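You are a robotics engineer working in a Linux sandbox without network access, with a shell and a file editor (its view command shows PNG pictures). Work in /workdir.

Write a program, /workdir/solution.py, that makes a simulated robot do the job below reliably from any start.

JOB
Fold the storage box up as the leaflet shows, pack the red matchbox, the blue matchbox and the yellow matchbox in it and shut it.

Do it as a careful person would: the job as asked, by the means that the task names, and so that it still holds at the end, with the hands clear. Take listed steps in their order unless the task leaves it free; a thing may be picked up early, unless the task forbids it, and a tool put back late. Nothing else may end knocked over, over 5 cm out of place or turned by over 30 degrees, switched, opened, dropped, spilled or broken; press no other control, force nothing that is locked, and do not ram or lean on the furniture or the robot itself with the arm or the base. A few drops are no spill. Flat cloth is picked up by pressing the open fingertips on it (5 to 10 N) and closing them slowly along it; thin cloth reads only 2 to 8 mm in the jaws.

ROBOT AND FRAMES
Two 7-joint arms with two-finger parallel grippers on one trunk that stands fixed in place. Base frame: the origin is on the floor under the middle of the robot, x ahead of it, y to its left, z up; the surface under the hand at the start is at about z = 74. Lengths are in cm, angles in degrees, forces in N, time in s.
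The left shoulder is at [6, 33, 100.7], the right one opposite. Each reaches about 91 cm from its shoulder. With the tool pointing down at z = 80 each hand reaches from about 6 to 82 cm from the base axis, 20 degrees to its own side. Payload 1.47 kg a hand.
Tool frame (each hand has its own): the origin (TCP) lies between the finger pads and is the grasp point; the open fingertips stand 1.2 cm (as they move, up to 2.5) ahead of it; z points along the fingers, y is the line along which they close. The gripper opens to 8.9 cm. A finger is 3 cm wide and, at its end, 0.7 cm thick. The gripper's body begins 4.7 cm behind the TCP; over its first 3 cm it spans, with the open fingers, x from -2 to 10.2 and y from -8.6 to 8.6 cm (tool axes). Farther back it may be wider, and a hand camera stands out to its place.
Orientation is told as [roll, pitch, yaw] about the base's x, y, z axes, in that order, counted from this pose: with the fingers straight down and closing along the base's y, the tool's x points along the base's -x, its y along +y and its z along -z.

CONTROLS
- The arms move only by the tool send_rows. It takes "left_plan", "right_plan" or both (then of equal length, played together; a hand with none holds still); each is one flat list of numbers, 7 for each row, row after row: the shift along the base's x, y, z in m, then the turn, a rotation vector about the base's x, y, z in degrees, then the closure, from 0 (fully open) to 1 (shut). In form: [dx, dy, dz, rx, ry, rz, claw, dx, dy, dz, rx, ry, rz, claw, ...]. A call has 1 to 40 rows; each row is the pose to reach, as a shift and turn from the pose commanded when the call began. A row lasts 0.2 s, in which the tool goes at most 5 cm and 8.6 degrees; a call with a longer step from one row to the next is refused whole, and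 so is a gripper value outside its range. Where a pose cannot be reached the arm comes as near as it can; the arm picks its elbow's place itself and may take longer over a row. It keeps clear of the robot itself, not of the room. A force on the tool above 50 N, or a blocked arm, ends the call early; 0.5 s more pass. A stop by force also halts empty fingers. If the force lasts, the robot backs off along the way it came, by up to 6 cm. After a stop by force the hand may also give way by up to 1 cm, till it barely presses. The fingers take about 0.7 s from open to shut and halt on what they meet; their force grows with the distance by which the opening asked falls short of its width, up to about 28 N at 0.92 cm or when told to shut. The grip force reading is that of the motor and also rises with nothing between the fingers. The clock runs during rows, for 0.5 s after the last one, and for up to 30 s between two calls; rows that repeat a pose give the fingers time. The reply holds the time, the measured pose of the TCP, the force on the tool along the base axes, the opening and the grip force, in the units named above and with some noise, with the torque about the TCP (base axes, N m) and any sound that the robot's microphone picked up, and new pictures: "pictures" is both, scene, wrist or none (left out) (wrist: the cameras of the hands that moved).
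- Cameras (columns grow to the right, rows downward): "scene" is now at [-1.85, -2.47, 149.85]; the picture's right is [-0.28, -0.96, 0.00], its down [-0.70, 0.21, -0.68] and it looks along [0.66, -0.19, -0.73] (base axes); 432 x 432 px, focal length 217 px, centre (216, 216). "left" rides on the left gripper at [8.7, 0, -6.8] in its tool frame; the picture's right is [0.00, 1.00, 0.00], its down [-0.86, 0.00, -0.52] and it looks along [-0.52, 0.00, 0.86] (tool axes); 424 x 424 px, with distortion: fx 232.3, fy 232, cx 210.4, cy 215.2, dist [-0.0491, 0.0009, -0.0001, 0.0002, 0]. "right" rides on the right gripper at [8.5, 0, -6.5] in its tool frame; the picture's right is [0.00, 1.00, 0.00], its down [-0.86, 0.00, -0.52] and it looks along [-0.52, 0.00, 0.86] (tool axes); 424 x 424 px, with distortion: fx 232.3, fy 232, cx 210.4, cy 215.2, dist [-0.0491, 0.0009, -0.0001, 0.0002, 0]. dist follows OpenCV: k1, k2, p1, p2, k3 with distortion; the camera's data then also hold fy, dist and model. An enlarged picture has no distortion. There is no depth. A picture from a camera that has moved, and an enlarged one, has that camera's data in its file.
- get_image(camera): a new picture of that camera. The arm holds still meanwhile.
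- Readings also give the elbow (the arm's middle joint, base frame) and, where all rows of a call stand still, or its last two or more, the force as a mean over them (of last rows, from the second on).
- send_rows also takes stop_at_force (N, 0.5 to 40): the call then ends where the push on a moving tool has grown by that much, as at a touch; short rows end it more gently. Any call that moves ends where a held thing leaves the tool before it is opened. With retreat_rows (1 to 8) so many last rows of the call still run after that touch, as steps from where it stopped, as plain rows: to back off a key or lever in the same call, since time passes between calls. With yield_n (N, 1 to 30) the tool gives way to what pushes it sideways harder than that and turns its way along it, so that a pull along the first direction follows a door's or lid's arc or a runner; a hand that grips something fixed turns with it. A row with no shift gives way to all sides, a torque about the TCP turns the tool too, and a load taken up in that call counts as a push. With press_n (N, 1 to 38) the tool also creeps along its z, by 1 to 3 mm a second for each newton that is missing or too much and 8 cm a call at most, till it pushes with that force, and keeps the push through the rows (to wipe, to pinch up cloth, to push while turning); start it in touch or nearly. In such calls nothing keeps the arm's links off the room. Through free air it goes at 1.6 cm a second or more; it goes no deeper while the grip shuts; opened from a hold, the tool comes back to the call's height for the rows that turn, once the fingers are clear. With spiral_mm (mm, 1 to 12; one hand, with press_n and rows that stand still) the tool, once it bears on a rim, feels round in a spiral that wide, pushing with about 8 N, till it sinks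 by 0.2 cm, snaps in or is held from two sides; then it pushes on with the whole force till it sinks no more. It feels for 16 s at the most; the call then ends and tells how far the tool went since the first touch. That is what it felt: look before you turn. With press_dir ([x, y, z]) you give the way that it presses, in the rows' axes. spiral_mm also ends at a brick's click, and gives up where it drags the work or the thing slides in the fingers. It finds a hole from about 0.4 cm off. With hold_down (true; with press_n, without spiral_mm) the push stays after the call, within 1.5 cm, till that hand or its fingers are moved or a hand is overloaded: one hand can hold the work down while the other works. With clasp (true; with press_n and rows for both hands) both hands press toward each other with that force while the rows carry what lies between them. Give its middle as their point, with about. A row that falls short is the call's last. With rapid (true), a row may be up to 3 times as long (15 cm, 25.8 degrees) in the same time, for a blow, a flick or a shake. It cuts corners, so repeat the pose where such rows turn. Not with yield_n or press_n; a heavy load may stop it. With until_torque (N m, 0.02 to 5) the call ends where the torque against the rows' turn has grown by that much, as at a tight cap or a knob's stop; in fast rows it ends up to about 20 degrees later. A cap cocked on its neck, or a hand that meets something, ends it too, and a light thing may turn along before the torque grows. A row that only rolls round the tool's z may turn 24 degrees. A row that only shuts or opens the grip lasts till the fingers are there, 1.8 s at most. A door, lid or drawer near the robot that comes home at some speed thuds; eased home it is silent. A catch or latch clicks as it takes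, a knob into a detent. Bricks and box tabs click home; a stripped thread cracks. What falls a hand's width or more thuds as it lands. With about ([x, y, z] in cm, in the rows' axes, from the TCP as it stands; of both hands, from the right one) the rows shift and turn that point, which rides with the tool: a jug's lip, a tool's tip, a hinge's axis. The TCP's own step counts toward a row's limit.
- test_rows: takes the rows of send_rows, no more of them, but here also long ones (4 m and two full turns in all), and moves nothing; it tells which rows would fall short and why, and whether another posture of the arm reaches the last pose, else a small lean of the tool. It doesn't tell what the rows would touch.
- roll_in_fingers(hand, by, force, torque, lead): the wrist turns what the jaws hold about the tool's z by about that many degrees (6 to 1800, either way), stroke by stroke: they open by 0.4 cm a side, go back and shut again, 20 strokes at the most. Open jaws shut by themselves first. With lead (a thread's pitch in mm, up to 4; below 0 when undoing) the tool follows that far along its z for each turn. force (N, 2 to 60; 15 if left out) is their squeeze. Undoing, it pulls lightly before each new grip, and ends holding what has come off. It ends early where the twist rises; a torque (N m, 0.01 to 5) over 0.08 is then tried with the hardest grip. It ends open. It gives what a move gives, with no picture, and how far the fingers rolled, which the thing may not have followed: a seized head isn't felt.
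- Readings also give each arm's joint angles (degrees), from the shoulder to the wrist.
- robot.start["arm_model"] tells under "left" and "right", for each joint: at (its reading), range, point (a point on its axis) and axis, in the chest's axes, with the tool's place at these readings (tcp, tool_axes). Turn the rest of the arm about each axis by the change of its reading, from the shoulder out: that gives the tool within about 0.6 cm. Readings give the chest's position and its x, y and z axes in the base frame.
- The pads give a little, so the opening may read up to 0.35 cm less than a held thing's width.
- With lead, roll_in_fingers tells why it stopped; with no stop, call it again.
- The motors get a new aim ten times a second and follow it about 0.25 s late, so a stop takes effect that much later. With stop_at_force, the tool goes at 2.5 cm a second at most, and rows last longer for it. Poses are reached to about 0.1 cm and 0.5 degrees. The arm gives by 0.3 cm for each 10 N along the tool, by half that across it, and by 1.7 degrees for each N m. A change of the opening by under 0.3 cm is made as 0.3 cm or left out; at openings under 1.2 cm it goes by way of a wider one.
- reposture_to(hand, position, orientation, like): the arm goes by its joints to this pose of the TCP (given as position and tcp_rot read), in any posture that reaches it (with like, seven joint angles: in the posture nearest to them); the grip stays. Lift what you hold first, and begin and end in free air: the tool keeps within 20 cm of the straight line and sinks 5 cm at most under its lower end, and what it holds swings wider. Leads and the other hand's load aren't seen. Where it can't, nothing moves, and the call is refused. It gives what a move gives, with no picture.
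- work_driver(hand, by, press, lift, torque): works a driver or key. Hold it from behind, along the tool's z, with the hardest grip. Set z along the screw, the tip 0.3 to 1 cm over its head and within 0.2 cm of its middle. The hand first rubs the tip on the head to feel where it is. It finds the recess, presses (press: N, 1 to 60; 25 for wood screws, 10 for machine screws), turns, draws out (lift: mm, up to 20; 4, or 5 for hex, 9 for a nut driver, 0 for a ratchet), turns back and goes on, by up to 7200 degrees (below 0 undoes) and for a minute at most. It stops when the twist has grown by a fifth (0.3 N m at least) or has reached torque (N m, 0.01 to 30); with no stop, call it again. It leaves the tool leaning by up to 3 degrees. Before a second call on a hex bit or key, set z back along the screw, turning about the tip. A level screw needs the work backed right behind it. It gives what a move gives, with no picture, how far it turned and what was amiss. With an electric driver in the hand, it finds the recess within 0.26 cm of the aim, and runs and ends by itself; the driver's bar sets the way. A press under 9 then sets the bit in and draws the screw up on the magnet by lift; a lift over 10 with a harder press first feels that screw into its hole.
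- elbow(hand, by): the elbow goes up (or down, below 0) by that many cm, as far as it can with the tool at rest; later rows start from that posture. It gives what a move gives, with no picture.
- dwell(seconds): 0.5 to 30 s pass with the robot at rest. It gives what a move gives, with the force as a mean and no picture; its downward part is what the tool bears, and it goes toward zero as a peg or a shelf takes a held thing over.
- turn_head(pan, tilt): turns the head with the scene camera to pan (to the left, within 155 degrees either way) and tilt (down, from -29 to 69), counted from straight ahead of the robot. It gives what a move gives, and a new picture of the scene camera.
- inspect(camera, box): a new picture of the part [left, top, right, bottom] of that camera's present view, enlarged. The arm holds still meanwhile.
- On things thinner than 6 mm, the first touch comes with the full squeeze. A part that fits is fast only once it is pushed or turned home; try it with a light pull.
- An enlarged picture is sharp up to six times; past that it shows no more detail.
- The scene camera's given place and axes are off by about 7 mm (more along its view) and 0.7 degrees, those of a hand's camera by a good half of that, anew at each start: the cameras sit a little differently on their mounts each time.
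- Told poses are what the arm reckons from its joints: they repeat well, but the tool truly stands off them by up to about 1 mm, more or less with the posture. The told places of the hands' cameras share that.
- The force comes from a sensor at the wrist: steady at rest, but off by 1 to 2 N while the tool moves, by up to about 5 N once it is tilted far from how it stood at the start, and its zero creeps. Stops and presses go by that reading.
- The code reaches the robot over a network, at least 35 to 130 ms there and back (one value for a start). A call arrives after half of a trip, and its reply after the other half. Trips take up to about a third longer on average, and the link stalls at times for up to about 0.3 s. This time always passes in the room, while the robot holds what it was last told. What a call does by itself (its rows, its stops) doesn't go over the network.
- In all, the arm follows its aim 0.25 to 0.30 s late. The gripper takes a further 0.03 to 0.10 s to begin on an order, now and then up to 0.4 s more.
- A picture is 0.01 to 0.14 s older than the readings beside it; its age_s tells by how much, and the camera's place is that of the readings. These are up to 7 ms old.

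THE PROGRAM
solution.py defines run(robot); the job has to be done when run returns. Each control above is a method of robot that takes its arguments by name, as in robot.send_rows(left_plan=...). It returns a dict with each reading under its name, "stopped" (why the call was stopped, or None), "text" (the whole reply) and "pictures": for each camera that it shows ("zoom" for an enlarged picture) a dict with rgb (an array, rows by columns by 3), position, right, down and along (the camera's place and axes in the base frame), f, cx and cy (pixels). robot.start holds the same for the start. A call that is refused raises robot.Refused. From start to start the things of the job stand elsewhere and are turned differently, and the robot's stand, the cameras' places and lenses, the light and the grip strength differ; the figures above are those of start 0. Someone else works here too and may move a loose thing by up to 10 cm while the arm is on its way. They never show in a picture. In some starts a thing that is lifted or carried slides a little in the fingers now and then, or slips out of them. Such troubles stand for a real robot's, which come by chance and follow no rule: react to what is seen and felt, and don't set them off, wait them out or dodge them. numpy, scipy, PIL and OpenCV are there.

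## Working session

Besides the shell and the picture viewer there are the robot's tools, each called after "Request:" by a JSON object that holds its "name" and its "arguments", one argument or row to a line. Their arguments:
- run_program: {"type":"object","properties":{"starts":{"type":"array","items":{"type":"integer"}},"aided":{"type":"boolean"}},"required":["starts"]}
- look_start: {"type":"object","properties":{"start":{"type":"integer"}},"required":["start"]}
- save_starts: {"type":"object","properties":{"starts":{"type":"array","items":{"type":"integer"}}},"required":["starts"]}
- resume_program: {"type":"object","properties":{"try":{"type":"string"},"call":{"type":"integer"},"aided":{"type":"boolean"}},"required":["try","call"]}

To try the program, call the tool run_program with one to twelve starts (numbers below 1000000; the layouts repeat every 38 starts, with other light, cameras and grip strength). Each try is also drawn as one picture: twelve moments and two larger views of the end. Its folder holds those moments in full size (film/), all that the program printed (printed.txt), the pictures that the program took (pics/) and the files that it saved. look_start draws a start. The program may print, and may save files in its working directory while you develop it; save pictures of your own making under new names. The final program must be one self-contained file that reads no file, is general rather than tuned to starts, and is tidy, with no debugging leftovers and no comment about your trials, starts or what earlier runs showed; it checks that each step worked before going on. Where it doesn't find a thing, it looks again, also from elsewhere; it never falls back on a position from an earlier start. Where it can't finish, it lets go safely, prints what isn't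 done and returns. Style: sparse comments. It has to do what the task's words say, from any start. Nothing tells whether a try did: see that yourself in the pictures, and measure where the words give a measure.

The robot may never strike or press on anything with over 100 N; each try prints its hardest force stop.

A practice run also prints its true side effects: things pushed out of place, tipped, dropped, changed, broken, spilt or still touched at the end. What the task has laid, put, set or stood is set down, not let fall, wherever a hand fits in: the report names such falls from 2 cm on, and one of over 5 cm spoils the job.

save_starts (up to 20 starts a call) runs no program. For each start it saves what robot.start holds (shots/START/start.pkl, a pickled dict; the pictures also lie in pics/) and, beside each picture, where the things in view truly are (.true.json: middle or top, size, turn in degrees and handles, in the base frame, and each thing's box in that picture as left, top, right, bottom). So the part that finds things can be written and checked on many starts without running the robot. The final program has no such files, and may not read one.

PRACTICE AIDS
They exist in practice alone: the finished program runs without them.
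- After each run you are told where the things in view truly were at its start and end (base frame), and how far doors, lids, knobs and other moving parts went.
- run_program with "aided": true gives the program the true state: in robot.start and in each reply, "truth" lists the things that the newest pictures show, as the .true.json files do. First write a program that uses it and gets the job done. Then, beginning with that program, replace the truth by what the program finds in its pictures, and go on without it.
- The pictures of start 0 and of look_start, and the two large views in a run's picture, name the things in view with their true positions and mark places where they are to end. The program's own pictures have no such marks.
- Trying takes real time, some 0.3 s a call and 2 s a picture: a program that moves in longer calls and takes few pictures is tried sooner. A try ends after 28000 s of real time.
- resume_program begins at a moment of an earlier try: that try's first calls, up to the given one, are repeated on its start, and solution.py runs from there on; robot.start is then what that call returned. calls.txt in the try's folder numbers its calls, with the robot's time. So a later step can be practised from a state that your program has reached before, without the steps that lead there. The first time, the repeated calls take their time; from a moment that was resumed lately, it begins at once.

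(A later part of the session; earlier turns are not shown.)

Request:
{"name": "resume_program", "arguments": {
  "try": "044_start4",
  "call": 135,
  "aided": true
}}

```text
start 4: the program crashed; ended at 313 s after 40 calls; force stops 1, the hardest at 50 N; side effects: keepsake left inner is still touched; picture: runs/045_start4/film.png
truly, at the start (base frame, cm): storage box middle [63.0, -24.2, 74.1], turned -58.0 degrees; red matchbox middle [78.1, -0.3, 74.8], turned 7.0 degrees; storage box inside top [63.3, -24.0, 74.2], turned -58.0 degrees; blue matchbox middle [66.3, -48.7, 74.8], turned 126.0 degrees; yellow matchbox middle [83.6, -7.4, 75.0], turned -58.0 degrees; storage box right front ear middle [61.9, -37.4, 74.1], turned to -0.0 degrees (shut 90.0, open 0.0); storage box front wall middle [56.2, -28.5, 74.1], turned to 0.0 degrees (shut 90.0, open 0.0); short paste brush middle [69.4, 1.5, 83.6], turned -90.0 degrees; yellow little drawer middle [61.0, 10.5, 79.2], turned 0.0 degrees; storage box right outer wall middle [68.9, -33.8, 74.1], turned to -0.0 degrees (shut 90.0, open 0.0); storage box left front ear middle [50.6, -19.3, 74.1], turned to -0.0 degrees (shut 90.0, open 0.0); storage box right wall top middle [70.5, -36.3, 74.1], turned to -0.0 degrees (shut 90.0, open 0.0); storage box left inner wall middle [53.9, -9.7, 74.1], turned to 0.0 degrees (shut 90.0, open 0.0); storage box right inner wall middle [72.0, -38.7, 74.1], turned to 0.0 degrees (shut 90.0, open 0.0); storage box left wall top middle [55.4, -12.1, 74.1], turned to 0.0 degrees (shut 90.0, open 0.0); glue pot middle [68.5, 1.5, 77.3], turned -90.0 degrees
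truly, at the end (base frame, cm): storage box middle [52.9, -26.3, 74.1], turned -86.0 degrees; red matchbox middle [49.8, -63.1, 74.8], turned 0.0 degrees; storage box inside top [53.3, -26.3, 74.2], turned -86.0 degrees; blue matchbox middle [66.0, -63.0, 74.8], turned 180.0 degrees; yellow matchbox middle [58.0, -62.9, 74.8], turned 0.0 degrees; storage box left inner wall middle [51.6, -9.2, 74.1], turned to 0.0 degrees (shut 90.0, open 0.0); storage box left wall top middle [51.9, -12.1, 74.1], turned to -0.0 degrees (shut 90.0, open 0.0); storage box left outer wall middle [52.1, -15.0, 74.1], turned to -0.0 degrees (shut 90.0, open 0.0); storage box right lid wing middle [68.9, -34.9, 78.4], turned to 1.2 degrees (shut 90.0, open 0.0); storage box left front ear middle [46.4, -16.1, 76.6], turned to 0.3 degrees (shut 90.0, open 0.0); storage box left back ear middle [59.8, -15.1, 75.1], turned to 0.7 degrees (shut 90.0, open 0.0); storage box right back ear middle [61.4, -36.4, 75.1], turned to 0.9 degrees (shut 90.0, open 0.0); storage box right outer wall middle [53.8, -37.6, 74.1], turned to 0.4 degrees (shut 90.0, open 0.0); storage box lid middle [68.0, -25.2, 78.3], turned to -0.2 degrees (shut 90.0, open 0.0); storage box right wall top middle [54.0, -40.5, 74.1], turned to -0.2 degrees (shut 90.0, open 0.0); storage box back wall middle [60.7, -25.7, 75.2], turned to 23.1 degrees (shut 90.0, open 0.0)
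truly, parts that move: storage box right front ear turns from 90 (shut) to 0 (open) degrees: -0 at the start, -12.6 to 0.1 on the way, 0.1 at the end; storage box front wall turns from 90 (shut) to 0 (open) degrees: 0 at the start, 0 to 144 on the way, 81.6 at the end; storage box right outer wall turns from 90 (shut) to 0 (open) degrees: -0 at the start, -0 to 0.4 on the way, 0.4 at the end; storage box left front ear turns from 90 (shut) to 0 (open) degrees: -0 at the start, -12.6 to 0.3 on the way, 0.3 at the end; storage box right wall top turns from 90 (shut) to 0 (open) degrees: -0 at the start, -0.2 to -0 on the way, -0.2 at the end; storage box left inner wall turns from 90 (shut) to 0 (open) degrees: 0 at the start, -0.8 to 0.2 on the way, 0 at the end; storage box right inner wall turns from 90 (shut) to 0 (open) degrees: 0 at the start, 0 to 0 on the way, -0 at the end; storage box left wall top turns from 90 (shut) to 0 (open) degrees: 0 at the start, -1.1 to 0 on the way, -0 at the end
# 135 move t240
  look [54.0, -26.1] 5.0 tilt0 FW=86
# 148 crease t258
  look [53.3, -26.2] 4.0 tilt24 BW=24 FW=82 LBE=1
# 167 back t296
    175 back r stopped in row 10 (left hand): the force on the tool passed its limit at 50 N (the readings are from after the stop); the commanded pose is now the me
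Traceback (most recent call last):
  File "solution.py", line 746, in run
    mark(spy, name); step()
                     ~~~~^^
  File "solution.py", line 347, in back_wall
    arms.go('right', *[wing(a) for a in (30, 45, 60, 75, 90, 105)], *[wall(a) for a in (105, 120, 135)], step=2)
    ~~~~~~~^^^^^^^^^^^^^^^^^^^^^^^^^^^^^^^^^^^^^^^^^^^^^^^^^^^^^^^^^^^^^^^^^^^^^^^^^^^^^^^^^^^^^^^^^^^^^^^^^^^^^
  File "solution.py", line 172, in go
    raise Trouble('the %s hand was stopped' % hand)
<run_path>.Trouble: the right hand was stopped
```

```bash
cd /workdir && ls && cat src/a_core.py src/c_moves.py
```

```text
__pycache__
dev
mk.sh
mont.py
pics
runs
shots
solution.py
src
start0
tmp
"""Folds the mailer box, packs the three matchboxes in it and shuts it.

Lengths are in cm and angles in degrees. A hand pose is [tip x, y, z, lean x, lean y, yaw, opening].
The box frame has X to the right, Y toward the lid and its origin under the middle of the floor;
a side s is 1 for the right and -1 for the left.
"""
import re

import cv2
import numpy as np
from numpy.linalg import norm
from scipy import ndimage
from scipy.optimize import least_squares
from scipy.spatial.transform import Rotation

TABLE = 74.0
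OPEN = 8.88
DOWN = np.diag([-1.0, 1.0, -1.0])
HAND = {1: 'right', -1: 'left'}
COLOURS = ('blue', 'red', 'yellow')
MATCHBOX = np.array([5.4, 3.8, 1.7])


class Trouble(Exception):
    pass


def vec(*values):
    return np.array(values, float)


def sin(a):
    return np.sin(np.radians(a))


def cos(a):
    return np.cos(np.radians(a))


def turn(*v):
    return Rotation.from_rotvec(np.radians(v)).as_matrix()


def rotvec(matrix):
    return np.degrees(Rotation.from_matrix(matrix).as_rotvec())


def wrap(a, period=360):
    return (a + period / 2) % period - period / 2


# ---------------------------------------------------------------- hands

def tip_ahead(width):
    return np.sqrt(5.5 ** 2 - (width / 2 - 0.86) ** 2) - 2.97


def tool_axes(q):
    return turn(-q[4], q[3], 0) @ turn(0, 0, q[5]) @ DOWN


def tool_pose(q):
    axes = tool_axes(q)
    return q[:3] - axes[:, 2] * tip_ahead(q[6]), axes


def pose_of(tip, axes, near_yaw, width):
    a = np.cross([0, 0, 1], -axes[:, 2])
    a *= np.degrees(np.arccos(np.clip(-axes[2, 2], -1, 1))) / max(norm(a), 1e-9)
    yaw = near_yaw + rotvec(turn(*-a) @ axes @ DOWN @ turn(0, 0, -near_yaw))[2]
    return vec(*tip, a[1], -a[0], yaw, width)


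def shifted(q, by=(0, 0, 0), width=None):
    return vec(*(q[:3] + by), *q[3:6], q[6] if width is None else width)


def raised(q, height, width=None):
    return shifted(q, (0, 0, height), width)


class Frame:
    """Where the box stands; turned is 0 when its lid points straight away from the robot."""

    def __init__(self, x, y, turned):
        self.origin, self.turned, self.axes = vec(x, y, TABLE), turned, turn(0, 0, turned - 90)

    def way(self, *v):
        return self.axes @ v

    def at(self, *p):
        return self.origin + self.axes @ p

    def local(self, p):
        return (p - self.origin) @ self.axes

    def pose(self, p, lean=(0, 0), yaw=0, width=0):
        return vec(*self.at(*p), *self.way(*lean, 0)[:2], yaw + self.turned, width)

    def finger(self, p, lean, yaw, width, side):
        """The pose that puts the tip of the finger on the given side at p."""
        q = self.pose(p, lean, yaw, width)
        across = tool_axes(q)[:, 1]
        return shifted(q, -across * np.sign(across @ self.way(*side)) * width / 2)


class Arms:
    def __init__(self, robot):
        self.robot, self.last, self.pose = robot, robot.start, {}
        for hand in HAND.values():
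            self.pose[hand] = vec(0, 0, 0, 0, 0, 145, OPEN)
            self.sync(hand)

    def measured(self, hand):
        axes = Rotation.from_euler('xyz', self.last[hand + '_tcp_rot'], degrees=True).as_matrix() @ DOWN
        return vec(*self.last[hand + '_position']), axes

    def sync(self, hand):
        point, axes = self.measured(hand)
        yaw, width = self.pose[hand][5:]
        self.pose[hand] = pose_of(point + axes[:, 2] * tip_ahead(width), axes, yaw, width)

    def width(self, hand):
        return self.last[hand + '_grip_width']

    def force(self, hand):
        return vec(*self.last[hand + '_wrist_force'])

    def tip(self, hand):
        point, axes = self.measured(hand)
        return point + axes[:, 2] * tip_ahead(self.width(hand))

    def rows(self, hand, path, step, swing):
        rows, start = [], self.pose[hand]
        for goal in path:
            poses = [tool_pose(start + (goal - start) * f) for f in np.linspace(0, 1, 9)]
            need = [max(norm(b[0] - a[0]) / step, norm(rotvec(b[1] @ a[1].T)) / swing) for a, b in zip(poses, poses[1:])]
            n = int(np.ceil(max(8 * max(need), abs(goal[6] - start[6]) / 2.5, 1) - 1e-6))
            rows += [start + (goal - start) * k / n for k in range(1, n + 1)]
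            start = goal
        return rows

    def plan(self, hand, rows):
        point, axes = tool_pose(self.pose[hand])
        numbers = []
        for q in rows:
            p, a = tool_pose(q)
            numbers += [*(p - point) / 100, *rotvec(a @ axes.T), np.clip(1 - q[6] / OPEN, 0, 1)]
        return {hand + '_plan': [float(x) for x in numbers]}

    def go(self, hand, *path, step=4.0, swing=7.5, wait=0, **options):
        """Moves through the poses, by at most step and swing a row; tells whether a touch ended the move."""
        rows = self.rows(hand, path, step, swing)
        rows += [rows[-1]] * wait
        while rows:
            part = rows[:40]
            self.last = self.robot.send_rows(**self.plan(hand, part), **options)
            self.pose[hand], text = part[-1], self.last['text']
            (point, axes), (aim, aim_axes) = self.measured(hand), tool_pose(part[-1])
            off, skew = norm(point - aim), norm(rotvec(axes @ aim_axes.T))
            short = 'out of reach' in text or norm(self.force(hand)) < 4 and (off > 0.15 or skew > 1)
            if self.last['stopped'] or 'press_n' in options or short:
                self.sync(hand)
            if not self.last['stopped']:
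                rows = rows[40:]
            elif 'left the tool' in text:
                done = int(re.search(r'stopped in row (\d+)', text).group(1))
                rows = self.rows(hand, rows[min(done, len(rows) - 1):], 4.8, 8.2)
            elif 'stop_at_force' in options:
                return True
            else:
                raise Trouble('the %s hand was stopped' % hand)
        return False

    def by(self, hand, shift=(0, 0, 0), width=None, **options):
        return self.go(hand, shifted(self.pose[hand], shift, width), **options)

    def dwell(self, seconds):
        self.last = self.robot.dwell(seconds=seconds)

    def press(self, hand, q, force, stay=True):
        self.go(hand, raised(q, 8), raised(q, 3))
        if self.by(hand, (0, 0, -2.2), step=0.5, stop_at_force=6) or not self.by(hand, (0, 0, -1.7), step=0.3, stop_at_force=2):
            raise Trouble('the %s hand did not find the card where it was seen' % hand)
        self.by(hand, press_n=force, hold_down=stay, press_dir=[0, 0, -1], wait=2)


# ---------------------------------------------------------------- poses at the box

HALF = 5.35
GRIP = 3.8


def outward(s):
    """The yaw that turns the hand's camera to side s."""
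    return 180 - 90 * s


def slanted(box, s, p, lean=45):
    return box.pose((s * p[0], p[1], p[2]), (s * lean, 0))


def front_grip(box, s, width=0, tipped=0, out=0):
    """The pinch on the front wall, with the box tipped onto its edge on side s."""
    x, z = 8.57 - GRIP, 2.0 * cos(out)
    p = (s * (8.57 - x * cos(tipped) + z * sin(tipped)), -HALF - 2 * sin(out) - width / 12,
         (x + 0.35) * sin(tipped) + z * cos(tipped))
    return box.pose(p, (s * tipped, -out), outward(s), width)


def lid_grip(box, width, back=0):
    return box.pose((-8.0 - back * sin(27), HALF, 12.4 + back * cos(27)), (-27, 0), 270, width)


def side_jaws(box, s, x, z, lean, width, back=8):
    """Jaws across the wall on side s, with the inner finger's tip at x, z."""
    axes = box.axes @ turn(0, s * lean, 0) @ turn(back, 0, 0) @ turn(0, 0, 90) @ DOWN
    tip = box.at(s * (x + width / 2 * cos(lean)), -0.4, z - width / 2 * sin(lean))
    return pose_of(tip, axes, box.turned, width)


def under_side(box, s, angle, radius, width=0):
    return side_jaws(box, s, 8.9 + radius * cos(angle), radius * sin(angle), 45, width)


def rolling(box, s, angle):
    """The inner finger rolls the inner wall over by the angle while the outer one backs the outer wall."""
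    radius = 2.75 - 0.4 * min(angle / 100, 1)
    hinge, radius = (8.57, radius) if angle <= 90 else (8.1, radius - 0.47)
    off = 0.1 + 0.59 * sin(max(45 - angle, 0))
    x, z = hinge - radius * sin(angle) + off * cos(angle), 5.65 + radius * cos(angle) + off * sin(angle)
    lean = min(45, (180 - angle) / 2)
    return side_jaws(box, s, x, z, lean, 4.1 if angle < 90 else (8.72 - x) / cos(lean))


def closing(box, s, angle, z, lean):
    x = 8.1 - (0.1 + (5.45 - z) * sin(180 - angle)) / cos(180 - angle)
    return side_jaws(box, s, x, z + 0.2, lean, (8.62 - x) / cos(lean))


def behind_flap(box, s, hinge, angle, radius, z, end=1, lean=45):
    """A finger behind a flap on an upright crease at the back (end 1) or front (end -1), folded by the angle."""
    y = 5.45 - radius * sin(angle) + 1.55 * np.clip((90 - angle) / 25, -1, 1)
    return slanted(box, s, (hinge + radius * cos(angle), end * y, z), lean)


def corner_at(box, y, z, edge):
    return slanted(box, 1, (3, y - edge * 1.55, z + 0.38), 40)


def on_lid(box, angle, radius, off=0.1):
    return corner_at(box, HALF - radius * sin(angle) + off * cos(angle), 5.45 + radius * cos(angle) + off * sin(angle), -1)


def on_tuck(box, angle, bend, radius, off=0.1, edge=1):
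    total = angle + bend
    return corner_at(box, HALF - 10.4 * sin(angle) - radius * sin(total) + off * cos(total),
                     5.45 + 10.4 * cos(angle) + radius * cos(total) + off * sin(total), edge)
```

```bash
cd /workdir && cat src/d_fold.py
```

```text
# ---------------------------------------------------------------- the job

class Job:
    def __init__(self, robot):
        self.robot, self.arms = robot, Arms(robot)
        self.box = self.angles = None

    def rest(self, s, yaw=None):
        pose = self.arms.pose[HAND[s]]
        goal = self.box.pose((s * 22, -5, 17), (s * 20, 0), yaw or 0)
        first = vec(*goal[:5], pose[5], 0)
        self.arms.go(HAND[s], first, *([] if yaw is None else [goal]))

    def look(self):
        arms, box = self.arms, self.box
        self.rest(-1)
        over = box.pose((0, -1, 23.5), (0, 11), 0, OPEN)
        if self.box.local(arms.pose['right'][:3])[2] < 20:
            self.rest(1)
        arms.go('right', over, wait=1)
        self.measure()

    def pinch(self, s):
        arms, hand = self.arms, HAND[s]
        self.rest(s, outward(s))
        arms.go(hand, raised(front_grip(self.box, s, 5), 9), front_grip(self.box, s, 5), wait=1)
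        arms.go(hand, *[front_grip(self.box, s, w) for w in (3, 1.5, 0)], wait=3)
        if not 0.08 < arms.width(hand) < 0.5:
            raise Trouble('the front wall is not in the fingers')

    def let_go(self, s):
        self.arms.go(HAND[s], front_grip(self.box, s, 3), wait=2)
        self.arms.by(HAND[s], (0, 0, 8))

    def front_wall(self):
        arms, box = self.arms, self.box

        def pad(angle, depth, out=0):
            lean = min(27, 90 - angle)
            p = (-5.5, -HALF - 0.1 - 5.25 * cos(angle) + depth * sin(lean) - out, 0.1 + 5.3 * sin(angle) - depth * cos(lean))
            return box.finger(p, (0, -lean), 270, OPEN, (0, -1, 0))

        def over(angle):
            return box.finger((-5.5, -HALF - 4.3 * cos(angle), 0.2 + 4.3 * sin(angle)), (0, 0), 270, OPEN, (0, -1, 0))

        self.rest(1, 90)
        self.rest(-1, 270)
        arms.press('right', box.pose((5.5, 1.5, 0.6), (22, 8), 90), 15)
        arms.go('left', raised(pad(0, -3, 0.9), 10))
        arms.go('left', pad(0, -3, 0.9), pad(0, 2.2, 0.9), step=2)
        arms.go('left', *[pad(a, 2.2 - a / 75) for a in (0, 10, 20, 35, 50, 63, 76, 90)],
                *[over(a) for a in (105, 120, 132, 144, 153)], step=1.5)
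        arms.dwell(12)
        arms.go('left', over(110), raised(over(80), 4))
        self.rest(-1)
        arms.by('right', (1, 0, 8))

    def crease_back(self):
        arms, box = self.arms, self.box

        def arc(a):
            return box.pose((GRIP, HALF - 10.7 * cos(a) + 2 * sin(0.6 * a), 10.7 * sin(a) + 2 * cos(0.6 * a)), (0, 0.6 * a), 90)

        self.pinch(1)
        self.rest(-1, 270)
        arms.press('left', box.pose((-6, 8.7, 0.6), (-27, 0), 270), 6)
        arms.go('right', *[arc(a) for a in range(10, 61, 10)], step=1.5, wait=12)
        arms.go('left', box.pose((-7, 9, 8), (-27, 0), 270), box.pose((-8, 7, 17), (-27, 0), 270), box.pose((-20, -2, 18), (-20, 0), 270))
        arms.go('right', *[arc(a) for a in range(50, -1, -10)], step=2)
        self.let_go(1)

    def back_wall(self):
        arms, box = self.arms, self.box

        def wing(a):
            if a < 90:
                return box.pose((9.5, 6.9 + 13.2 * cos(a), max(1.2, 13.2 * sin(a) - 3.8)), (45, min(a / 5 - 15, 0)))
            return slanted(box, 1, (9.5, 6.9 + 9.5 * cos(a), 9.5 * sin(a) + 0.3))

        def wall(a):
            return slanted(box, 1, (5.5, 7.05 + 4.5 * cos(a), 4.5 * sin(a) + 0.2))

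        self.rest(1, 0)
        self.rest(-1, 270)
        arms.press('left', box.pose((-17.5, 0, 0.2), (-5, 0), 270, 6), 15)
        arms.go('right', *[box.pose(p, (45, -11)) for p in ((17, 17.5, 7), (14.8, 18, 1.2), (9.5, 18.3, 1.2))], step=3)
        arms.go('right', *[wing(a) for a in (30, 45, 60, 75, 90, 105)], *[wall(a) for a in (105, 120, 135)], step=2)
        arms.go('right', *[wall(a) for a in (145, 151, 156)], step=0.5)
        arms.dwell(12)
        arms.go('right', *[wall(a) for a in (130, 110, 90, 70)], slanted(box, 1, (18, 11, 9)), step=3)
        arms.by('left', (0, 0, 8))

    def ear(self, s, end, most):
        arms, box, hand = self.arms, self.box, HAND[s]

        def at(angle, radius=3.1):
            return behind_flap(box, s, 8.8, angle, radius, 1.6, end)

        start = slanted(box, s, (12.3, end * 8.5, 1.6))
        arms.go(hand, shifted(start, box.way(s * 3, -3, 13)), shifted(start, box.way(s, 0, 9)), start)
        arms.go(hand, at(0, 3.7), at(25, 3.6), at(50, 3.3), *[at(a) for a in (70, 90, 115, most)], step=1.5, wait=4)
        arms.go(hand, at(110), at(80), shifted(at(80), box.way(s * 7, 0, 6)))

    def nudge(self, s):
        arms, box, hand = self.arms, self.box, HAND[s]
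        arms.go(hand, slanted(box, s, (15, 4, 10)), slanted(box, s, (13, 9, 9)), slanted(box, s, (6.5, 9, 4.2)))
        arms.go(hand, slanted(box, s, (6.5, 6.75, 4.2)), step=1.5, wait=5)
        arms.go(hand, slanted(box, s, (6.5, 9, 4.2)), slanted(box, s, (13, 9, 9)), slanted(box, s, (16, 4, 13)))

    def ears(self, s):
        self.rest(s, 0)
        self.pinch(-s)
        self.ear(s, 1, 165)
        self.ear(s, -1, 162)
        self.nudge(s)
        self.let_go(-s)

    def outer_wall(self, s):
        arms, box, hand, other = self.arms, self.box, HAND[s], HAND[-s]
        self.rest(s, 0)
        self.pinch(-s)
        arms.go(other, front_grip(box, -s, 0, 12, 3))
        arms.go(hand, slanted(box, s, (22.5, -1.5, 7)))
        arms.go(hand, slanted(box, s, (22.5, -1.5, 1)), slanted(box, s, (17.5, -1.5, 1)), step=2)
        arms.go(other, front_grip(box, -s, 0, 0, 2))
        arms.go(hand, *[under_side(box, s, a, r) for a, r in ((25, 8.5), (45, 8.2), (65, 8), (78, 7), (87, 4.5))], step=1.5, wait=15)
        arms.go(hand, *[under_side(box, s, a, r) for a, r in ((75, 6), (55, 8), (35, 9), (30, 13))], step=3)
        self.let_go(-s)

    def inner_wall(self, s):
        arms, box, hand = self.arms, self.box, HAND[s]
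        self.rest(s, 0)
        self.pinch(-s)
        arms.go(HAND[-s], front_grip(box, -s, 0, 0, 2))
        arms.go(hand, under_side(box, s, 28, 14), under_side(box, s, 22, 9))
        arms.go(hand, under_side(box, s, 45, 8.2), under_side(box, s, 65, 8), under_side(box, s, 78, 8.2, 4.2), step=1.5)
        arms.go(hand, *[rolling(box, s, a) for a in range(0, 111, 10)], step=0.6, swing=4)
        for angle, z, lean in ((130, 3.0, 15), (145, 2.1, 8), (158, 1.8, 4), (170, 1.9, 2), (180, 2.0, 0)):
            arms.go(hand, closing(box, s, angle, z, lean), step=0.4, swing=4, wait=2)
        for _ in range(3):
            arms.by(hand, width=0, wait=5)
            heard = arms.last['text']
            arms.by(hand, width=2.5, wait=3)
            arms.by(hand, (0, 0, 5.5))
            arms.go(hand, side_jaws(box, s, 8.2, 7, 0, 0, 5), wait=2)
            arms.by(hand, (0, 0, -2), step=0.2, stop_at_force=10)
            heard += arms.last['text']
            arms.by(hand, (0, 0, 3))
            if 'click' in heard:
                break
            arms.go(hand, side_jaws(box, s, 7.05, 7, 0, 2.5), side_jaws(box, s, 7.05, 2.2, 0, 2.5), wait=1)
        arms.by(hand, (0, 0, 4))
        self.let_go(-s)

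    def wing(self, s):
        arms, box, hand = self.arms, self.box, HAND[s]

        def at(angle):
            return behind_flap(box, s, 8.25, angle, 2.9, 8.9, 1, 55)

        start = slanted(box, s, (11.3, 8.5, 8.9), 55)
        arms.go(hand, shifted(start, box.way(s * 4.5, -6, 6)), shifted(start, box.way(s * 2.5, 0, 4)), start)
        arms.go(hand, *[at(a) for a in (0, 25, 50, 70, 90, 115, 140, 162)], step=1.5)
        arms.dwell(8)
        arms.go(hand, at(130), at(100), at(80), shifted(at(80), box.way(s * 7, 0, 3)))

    def tuck(self):
        arms, box = self.arms, self.box

        def at(bend, off=0.1):
            return on_tuck(box, 0, bend, 3.6, off, np.clip((bend - 90) / 12, -1, 1))

        start = at(0, 1.5)
        arms.go('right', shifted(start, box.way(14, -5, 0)), shifted(start, box.way(10, 0, 0)), start)
        arms.go('right', *[at(a) for a in (0, 25, 50, 78, 90, 102, 118)], step=1.5, wait=3)
        arms.go('right', at(100), at(80), at(45), shifted(at(45), box.way(10, 0, 2)))

    def right_flaps(self):
        arms, box = self.arms, self.box
        self.rest(1, 0)
        self.rest(-1, 270)
        arms.go('left', lid_grip(box, 4, 9), lid_grip(box, 4), wait=1)
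        arms.by('left', width=0, wait=4)
        self.wing(1)
        self.tuck()
        arms.by('left', width=4, wait=2)
        arms.go('left', lid_grip(box, 4, 9))

    def left_flap(self):
        self.rest(-1, 0)
        self.pinch(1)
        self.wing(-1)
        self.let_go(1)

    def shut(self):
        arms, box = self.arms, self.box
        self.rest(1, 0)
        self.rest(-1, 270)
        arms.press('left', box.pose((-8.1 - 1.55 * cos(25), 0, 5.55 - sin(25)), (-25, 0), 270, 6), 12)
        start = on_lid(box, 0, 9.5, 1.5)
        arms.go('right', shifted(start, box.way(12, 0, 0)), start)
        arms.go('right', *[on_lid(box, a, 9.5) for a in (0, 15, 30, 45, 60, 72, 84)], step=2.5, wait=5)
        arms.go('right', on_lid(box, 72, 9.5), on_lid(box, 58, 10.4), on_tuck(box, 58, 62, 0), step=2.5)
        for part in (((60, 63, 1.5), (62, 67, 2.9)), ((60, 85, 3),), ((55, 100, 3), (54, 112, 3)), ((61, 112, 3),), ((69, 109, 3),)):
            arms.go('right', *[on_tuck(box, *p) for p in part], step=1.5)
        arms.by('right', box.way(0, -2, 0.5))
        arms.by('right', (0, 0, 6))
        arms.go('right', on_lid(box, 60, 9.5, 0.3), *[on_lid(box, a, 9.5) for a in (65, 75, 84)], step=1.5)
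        arms.by('right', (0, 0, -1.6), step=0.3, stop_at_force=12)
        arms.by('right', (0, 0, 8))
        arms.by('left', box.way(-4, 0, 9))

    def drag(self, goal):
        """One stroke with the open fingers pressed on the blank, which slips and follows by about half."""
        arms, box, pivot = self.arms, self.box, (0, 3.5, 0)
        way, spin = goal.origin - box.origin, np.clip(goal.turned - box.turned, -19, 19)
        way *= min(1, 5 / max(norm(way), 1e-6))
        way = Frame(*(box.origin + way)[:2], box.turned + spin).at(*pivot) - box.at(*pivot)
        start = shifted(box.pose(pivot, (0, 0), 90 - 0.8 * spin, OPEN), -0.55 * way)
        start[3] -= 3 * max(stretch(start) + 2 - REACH, 0)
        arms.press('right', start, 8, False)
        q, sway = arms.pose['right'], box.way(0, min(abs(spin) / 2, 3), 0)
        arms.go('right', *[q + vec(*(2.1 * way * t + sway * sin(720 * t)), 0, 0, 2.6 * spin * t, 0) for t in np.arange(1, 9) / 8],
                step=0.8, swing=6, press_n=8, press_dir=[0, 0, -1])
        arms.by('right', (0, 0, 4))

    def carry_box(self, goal):
        self.rest(1)
        self.pinch(-1)
        self.arms.go('left', front_grip(goal, -1), step=1.5, swing=3, wait=2)
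        self.box = goal
        self.let_go(-1)
```

```bash
cd /workdir && cat src/e_pack.py src/x_dbg.py src/y_aid.py src/t.py mk.sh
```

```text
    # ------------------------------------------------------------ matchboxes

    def reaches(self, *path):
        return 'short' not in self.robot.test_rows(**self.arms.plan('right', path))['text']

    def travel(self, goal, height=18):
        """Takes the empty right hand to the goal, over everything on the table."""
        now = self.arms.pose['right']
        top = TABLE + height
        self.arms.go('right', *([raised(now, top - now[2])] if now[2] < top - 1 else []),
                     raised(goal, max(top - goal[2], 0)), goal, wait=1)

    def grips(self, colour, narrow=False):
        """Upright grips that keep the hand over the mat and the fingers off the other matchboxes."""
        x, y, along = self.matchboxes[colour]
        found = []
        for quarter in range(-4, 5):
            yaw, size = wrap(along, 180) + 90 * quarter, MATCHBOX[1 - quarter % 2]
            q = vec(x, y, TABLE + 0.4, 0, 0, yaw, size + 2)
            if not -12 < yaw < 260 or narrow and quarter % 2 or stretch(q) > REACH:
                continue
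            elbow = 5.3 + 0.37 * q[6]
            hand, fingers = ([q[:3] + tool_axes(q) @ (a, s * b, 0) for a, b in points for s in (1, -1)] for points in (
                ((10.9, 2.2), (1.5, elbow), (-1.5, elbow), (-5.5, 2.5)), [(a, q[6] / 2 + 1.0) for a in (-1.6, 0, 1.6)]))
            if any(p[1] > self.mat.left + 2 or p[0] > self.mat.back + 4 for p in hand):
                continue
            if all(gap_to(m, p) > 0.3 for c, m in self.matchboxes.items() if c != colour for p in fingers):
                found.append((abs(yaw - (0 if narrow else 70)) + 60 * (quarter % 2), q))
        return [q for _, q in sorted(found, key=lambda f: f[0])]

    def slide(self, colour):
        """Draws a matchbox toward open ground under a fingertip, the hand leaning away from the mat's edges."""
        arms, mat = self.arms, self.mat
        start = vec(*self.matchboxes[colour][:2], TABLE + MATCHBOX[2])
        goal = vec(min(start[0], mat.back - 6), min(start[1], mat.left - 5.5), start[2])
        while stretch(vec(*goal, 0, 0, 0, 0)) > REACH - 2.5 or norm(goal - start) < 3:
            goal[0] -= 0.5
        if start[0] > mat.back - 5.5 or start[1] < mat.left - 15:
            postures = [(-lean * cos(yaw), -lean * sin(yaw), yaw) for lean in (30, 36) for yaw in (60, 45, 30)]
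        else:
            postures = [(-lean, -40 + lean / 4, 180) for lean in (0, 8, 16, 24, 30)]
        poses = [vec(*start, *posture, 0) for posture in postures]
        q = next((q for q in poses if stretch(q) < REACH), min(poses, key=stretch))
        q = raised(q, abs(tool_axes(q)[2, :2]) @ (1.55, 0.6))
        way = goal - start
        self.travel(shifted(q, (*0.6 * way[:2], 7)), 14)
        arms.go('right', raised(q, 3), raised(q, 1.2))
        arms.by('right', (0, 0, -2), step=0.2, stop_at_force=1.5)
        arms.by('right', press_n=3, press_dir=[0, 0, -1], wait=2)
        part = min(1, 9 / norm(way))
        arms.by('right', way * part * 1.08, step=0.6, press_n=3, press_dir=[0, 0, -1])
        arms.by('right', (0, 0, 2))
        arms.by('right', (-2, -3, 5))
        self.matchboxes[colour][:2] += way[:2] * part

    def take(self, colour, narrow=False):
        """Grips the matchbox where it is seen last thing; returns its size between the fingers."""
        arms = self.arms
        for _ in range(9):
            self.locate(colour)
            grips = [q for q in self.grips(colour, narrow) if self.reaches(raised(q, 7), q)]
            if not grips:
                self.slide(colour)
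                continue
            q = grips[0]
            if narrow:
                q = vec(*q[:2], TABLE + 1.0, -LEAN * cos(q[5]), -LEAN * sin(q[5]), *q[5:])
            self.travel(raised(q, 5), 9)
            before = self.matchboxes[colour].copy()
            if not self.spot(colour) or norm((self.matchboxes[colour] - before)[:2]) > 1.2 or abs(wrap(self.matchboxes[colour][2] - before[2], 180)) > 12:
                continue
            change = self.matchboxes[colour] - before
            q += (*change[:2], 0, 0, 0, wrap(change[2], 180), 0)
            size = q[6] - 2
            arms.go('right', raised(q, 2.2))
            if not arms.go('right', q, step=0.5, stop_at_force=6):
                arms.by('right', width=size - 0.6, wait=4)
                if self.holds(size):
                    return size
                arms.by('right', width=size + 2, wait=2)
            arms.by('right', (0, 0, 5))
        raise Trouble('the %s matchbox could not be gripped' % colour)

    def holds(self, size):
        return size - 0.45 < self.arms.width('right') < size + 0.35

    def set_down(self, q, size, room):
        arms = self.arms
        arms.go('right', raised(q, 0.6), step=2)
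        arms.go('right', raised(q, -0.6), step=0.2, stop_at_force=3)
        arms.by('right', width=size + room, wait=3)

    def park(self, colour, place):
        arms = self.arms
        for _ in range(4):
            size = self.take(colour)
            q = arms.pose['right']
            yaw = min((a for a in range(0, 181, 90) if (a % 180 == 0) == (size < 4.5)), key=lambda a: abs(a - q[5]))
            goal = vec(*place, q[2], 0, 0, yaw, q[6])
            arms.by('right', (0, 0, 2.4), step=1.5)
            side = vec(q[0], min(q[1], self.mat.left - 14), q[2] + 2.4, *q[3:])
            if self.carry(colour, size, side, raised(goal, 2.4)):
                self.set_down(goal, size, 2)
                arms.by('right', (0, 0, 6))
                self.matchboxes[colour] = vec(*place, 0)
                return
        raise Trouble('the %s matchbox keeps slipping' % colour)

    def carry(self, colour, size, *path):
        arms = self.arms
        for q in path:
            if self.holds(size):
                arms.go('right', q, step=3)
        if not self.holds(size):
            self.matchboxes[colour][:2] = arms.pose['right'][:2]
            arms.by('right', (0, 0, 6), size + 2)
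        return self.holds(size) and arms.pose['right'][6] < size

    def pack(self, colour, x):
        arms = self.arms
        for _ in range(4):
            self.rest(1)
            size = self.take(colour, True)
            box, q = self.box, arms.pose['right']
            goal = box.pose((x, -0.4, q[2] - TABLE + 0.17), (0, -LEAN), 0, q[6])
            beside = box.pose((19, -2, 3.4), (0, -LEAN), 0, q[6])
            arms.by('right', (0, 0, 2.4), step=1.5)
            if self.carry(colour, size, beside, shifted(beside, box.way(-5, 0, 4.4)), shifted(goal, box.way(0, -0.8, 6.6))):
                arms.go('right', shifted(goal, box.way(0, -0.4, 3)), step=2)
                self.set_down(goal, size, 0.5)
                arms.by('right', box.way(0, -1, 8), step=2)
                return


LEAN = 7
REACH = 63.8


def stretch(q):
    """How far the right wrist would be from its shoulder."""
    axis = tool_axes(q)[:, 2]
    arm = q[:3] - 26.9 * axis - (6, -33, 100.7)
    return np.hypot(arm @ axis, norm(np.cross(arm, axis)) - 7.6)


def gap_to(matchbox, point):
    x, y = abs((point[:2] - matchbox[:2]) @ turn(0, 0, matchbox[2])[:2, :2]) - MATCHBOX[:2] / 2
    return max(x, y)

import pickle, os, time
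np.set_printoptions(precision=2, suppress=True, linewidth=200)
KNOWN = ('t:', 'left_', 'right_', 'chest', 'head pan')
def extra(r): return " ".join(l.replace("the force on the tool changed by as much as was asked; the commanded pose now lies on the row's line, as far along as the tool got", "touch") for l in r["text"].split("\n") if not l.startswith(KNOWN) and "joints allow" not in l and "stops so far" not in l)[:200]
def short(n): return ''.join(w[0] for w in n[12:].split()).upper()
class Spy:
    def __init__(s, robot, n=0):
        s.r, s.n, s.start, s.Refused, s.truth, s.log, s.seen, s.tag = robot, n, robot.start, robot.Refused, {}, [], {}, ''
        s.out = open('trace.txt', 'w'); s.job = None; s.note(robot.start)
    def note(s, r):
        for t in r.get('truth', []) or []: s.truth[t['name']] = t; s.seen[t['name']] = s.n
    def __getattr__(s, name):
        f = getattr(s.r, name)
        def call(**kw):
            s.n += 1; r = f(**kw); s.note(r); e = extra(r)
            if name == 'send_rows':
                h = 'left' if 'left_plan' in kw else 'right'
                F = s.job.box if s.job and s.job.box else Frame(0, 0, 90)
                ax = Rotation.from_euler('xyz', r[h + '_tcp_rot'], degrees=True).as_matrix() @ DOWN
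                tip = r[h + '_position'] + ax[:, 2] * tip_ahead(r[h + '_grip_width'])
                s.out.write('%d %s t%.0f %s tip%s F%s w%.2f %s\n' % (s.n, s.tag, r['t'], h[0], F.local(tip).round(1), (r[h + '_wrist_force'] @ F.axes).round(1), r[h + '_grip_width'], e)); s.out.flush()
                if e.strip() and not e.endswith('touch'): print('   ', s.n, s.tag, h[0], e[:150])
            return r
        return call
    def angles(s, since=0): return {short(k): t['now'] for k, t in s.truth.items() if 'now' in t and k.startswith('storage box') and s.seen[k] >= since}
    def frame(s):
        t = s.truth['storage box']; return Frame(t['centre'][0], t['centre'][1], t['yaw'] + 90)
    def snap(s, c=None, half=42):
        pic = SCENE; c = s.frame().origin + vec(2, 0, 3) if c is None else c
        d = c - pic['position']; z = d @ pic['along']
        u, v = pic['cx'] + pic['f'] * (d @ pic['right']) / z, pic['cy'] + pic['f'] * (d @ pic['down']) / z
        return s.inspect(camera='scene', box=[int(u - half), int(v - half), int(u - half) + 2 * half, int(v - half) + 2 * half])
    def say(s, since=0):
        t = s.truth['storage box']
        return '%s %s tilt%s ' % (t['centre'][:2], t['yaw'] + 90, t['tilt']) + ' '.join('%s=%.0f' % kv for kv in sorted(s.angles(since).items()) if abs(kv[1]) > 0.6)
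SCENE = {}
def begin(robot, state=None):
    spy = Spy(robot); job = Job(spy); spy.job = job
    if state:
        d = pickle.load(open('/workdir/runs/%s/state_%d.pkl' % state, 'rb')); spy.n = state[1]
        SCENE.update(d.pop('scene')); spy.truth.update({**d.pop('truth'), **spy.truth}); spy.seen = {k: 0 for k in spy.truth}; job.arms.pose = d.pop('pose')
        for k, v in d.items(): setattr(job, k, Frame(*v[1:]) if isinstance(v, tuple) and len(v) == 4 and isinstance(v[0], str) and v[0] == 'F' else v)
    else: SCENE.update({k: v for k, v in robot.start['pictures']['scene'].items() if k != 'rgb'})
    rows = job.arms.rows
    def logged(hand, path, *a):
        out = rows(hand, path, *a); spy.log += [(spy.n + 1, spy.tag, hand, q) for q in out]; return out
    job.arms.rows = logged
    return spy, job
def mark(spy, tag):
    job = spy.job; spy.tag = tag
    d = {k: ('F', *v.origin[:2], v.turned) if isinstance(v, Frame) else v for k, v in vars(job).items() if k not in ('robot', 'arms', 'eyes') and not callable(v)}
    pickle.dump(dict(d, pose=job.arms.pose, scene=SCENE, truth=spy.truth), open('state_%d.pkl' % spy.n, 'wb'))
    pickle.dump(spy.log, open('poses.pkl', 'wb'))
    print('#', spy.n, tag, 't%.0f' % job.arms.last['t'])

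from types import SimpleNamespace
LOOKS = []
def aid(spy, job):
    arms = job.arms
    def measure():
        n = spy.n + 1
        pics = [spy.get_image(camera='right')['pictures']['right'], spy.inspect(camera='right', box=[80, 20, 344, 284])['pictures']['zoom']]
        spy.snap(); job.box = spy.frame(); print('  look', spy.say(n))
        LOOKS.append(dict(tag=spy.tag, pics=pics, truth={k: v for k, v in spy.truth.items()}, angles=spy.angles(n), tool=arms.measured('right'))); pickle.dump(LOOKS, open('looks.pkl', 'wb'))
    def true(c):
        t = spy.truth[c + ' matchbox']; return vec(*t['centre'][:2], t['yaw'])
    def spot(c):
        pic = spy.get_image(camera='right')['pictures']['right']; job.matchboxes[c] = true(c); print('  spot', c, true(c))
        LOOKS.append(dict(tag='spot ' + c, pics=[pic], truth=dict(spy.truth), tool=arms.measured('right'))); pickle.dump(LOOKS, open('looks.pkl', 'wb')); return True
    def locate(c): spy.snap(vec(*job.matchboxes[c][:2], 75)); job.matchboxes[c] = true(c)
    job.measure, job.spot, job.locate = measure, spot, locate
    if not hasattr(job, 'matchboxes'):
        job.matchboxes = {c: true(c) for c in COLOURS}; job.box = spy.frame()
        x, y = spy.truth['glue pot']['centre'][:2]
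        job.mat = SimpleNamespace(edge=x - 21.5, back=x + 17.5, left=y - 6.2, right=y - 56.5)
def plan(spy, job):
    arms, mat = job.arms, job.mat
    turned = np.clip(5 + 0.55 * (47 - mat.edge), 5, 20)
    x = max(mat.edge + 6.2 + 8.6 * sin(turned), 36.5)
    work = job.work = Frame(x, min(-26 - 0.38 * (54 - x), mat.left - 21), turned)
    places = [(x - 4 + 8 * k, work.origin[1] - 37) for k in range(3)]
    def bring(goal, tol, atol):
        for k in range(9):
            spy.snap(); job.box = spy.frame(); print('  drag', spy.say())
            if abs(goal.origin - job.box.origin)[0] < tol and abs(goal.origin - job.box.origin)[1] < tol + 1 and abs(job.box.turned) < atol: break
            job.drag(goal)
    def park():
        arms.go('left', vec(32, 20, 102, 0, 0, 0, 0)); later = []
        for c in sorted(COLOURS, key=lambda c: job.matchboxes[c][1]):
            if job.grips(c): job.park(c, places.pop())
            else: later.append(c)
        if later: bring(Frame(mat.edge + 8.5, mat.left - 24, 0), 2, 8)
        for c in later: job.park(c, places.pop())
    return [('park', park), ('drag', lambda: bring(Frame(max(mat.edge + 6.5, 30), mat.left - 16, 0), .5, 4)), ('front', job.front_wall), ('move', lambda: job.carry_box(work)), ('crease', job.crease_back), ('back', job.back_wall),
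            ('earsL', lambda: job.ears(-1)), ('earsR', lambda: job.ears(1)), ('outR', lambda: job.outer_wall(1)), ('outL', lambda: job.outer_wall(-1)),
            ('inL', lambda: job.inner_wall(-1)), ('inR', lambda: job.inner_wall(1)),
            ('pack1', lambda: job.pack('red', 0)), ('pack2', lambda: job.pack('blue', -4.55)), ('pack3', lambda: job.pack('yellow', 4.55)),
            ('flapsR', job.right_flaps), ('flapL', job.left_flap), ('shut', job.shut)]
def run(robot):
    state = STATE and min(STATE, key=lambda s: norm(pickle.load(open('/workdir/runs/%s/state_%d.pkl' % s, 'rb'))['pose']['right'][:2] - robot.start['right_position'][:2]))
    spy, job = begin(robot, state); aid(spy, job)
    steps = plan(spy, job); names = [n for n, _ in steps]
    for name, step in steps[names.index(FROM):names.index(TO) + 1]:
        mark(spy, name); step()
        if name != 'park': job.look()
    mark(spy, 'end')
STATE, FROM, TO = [('044_start4',135),('044_start15',138)], 'move', 'shut'
#!/bin/sh
cat src/[a-e]_*.py src/x_dbg.py "$@" > solution.py
```

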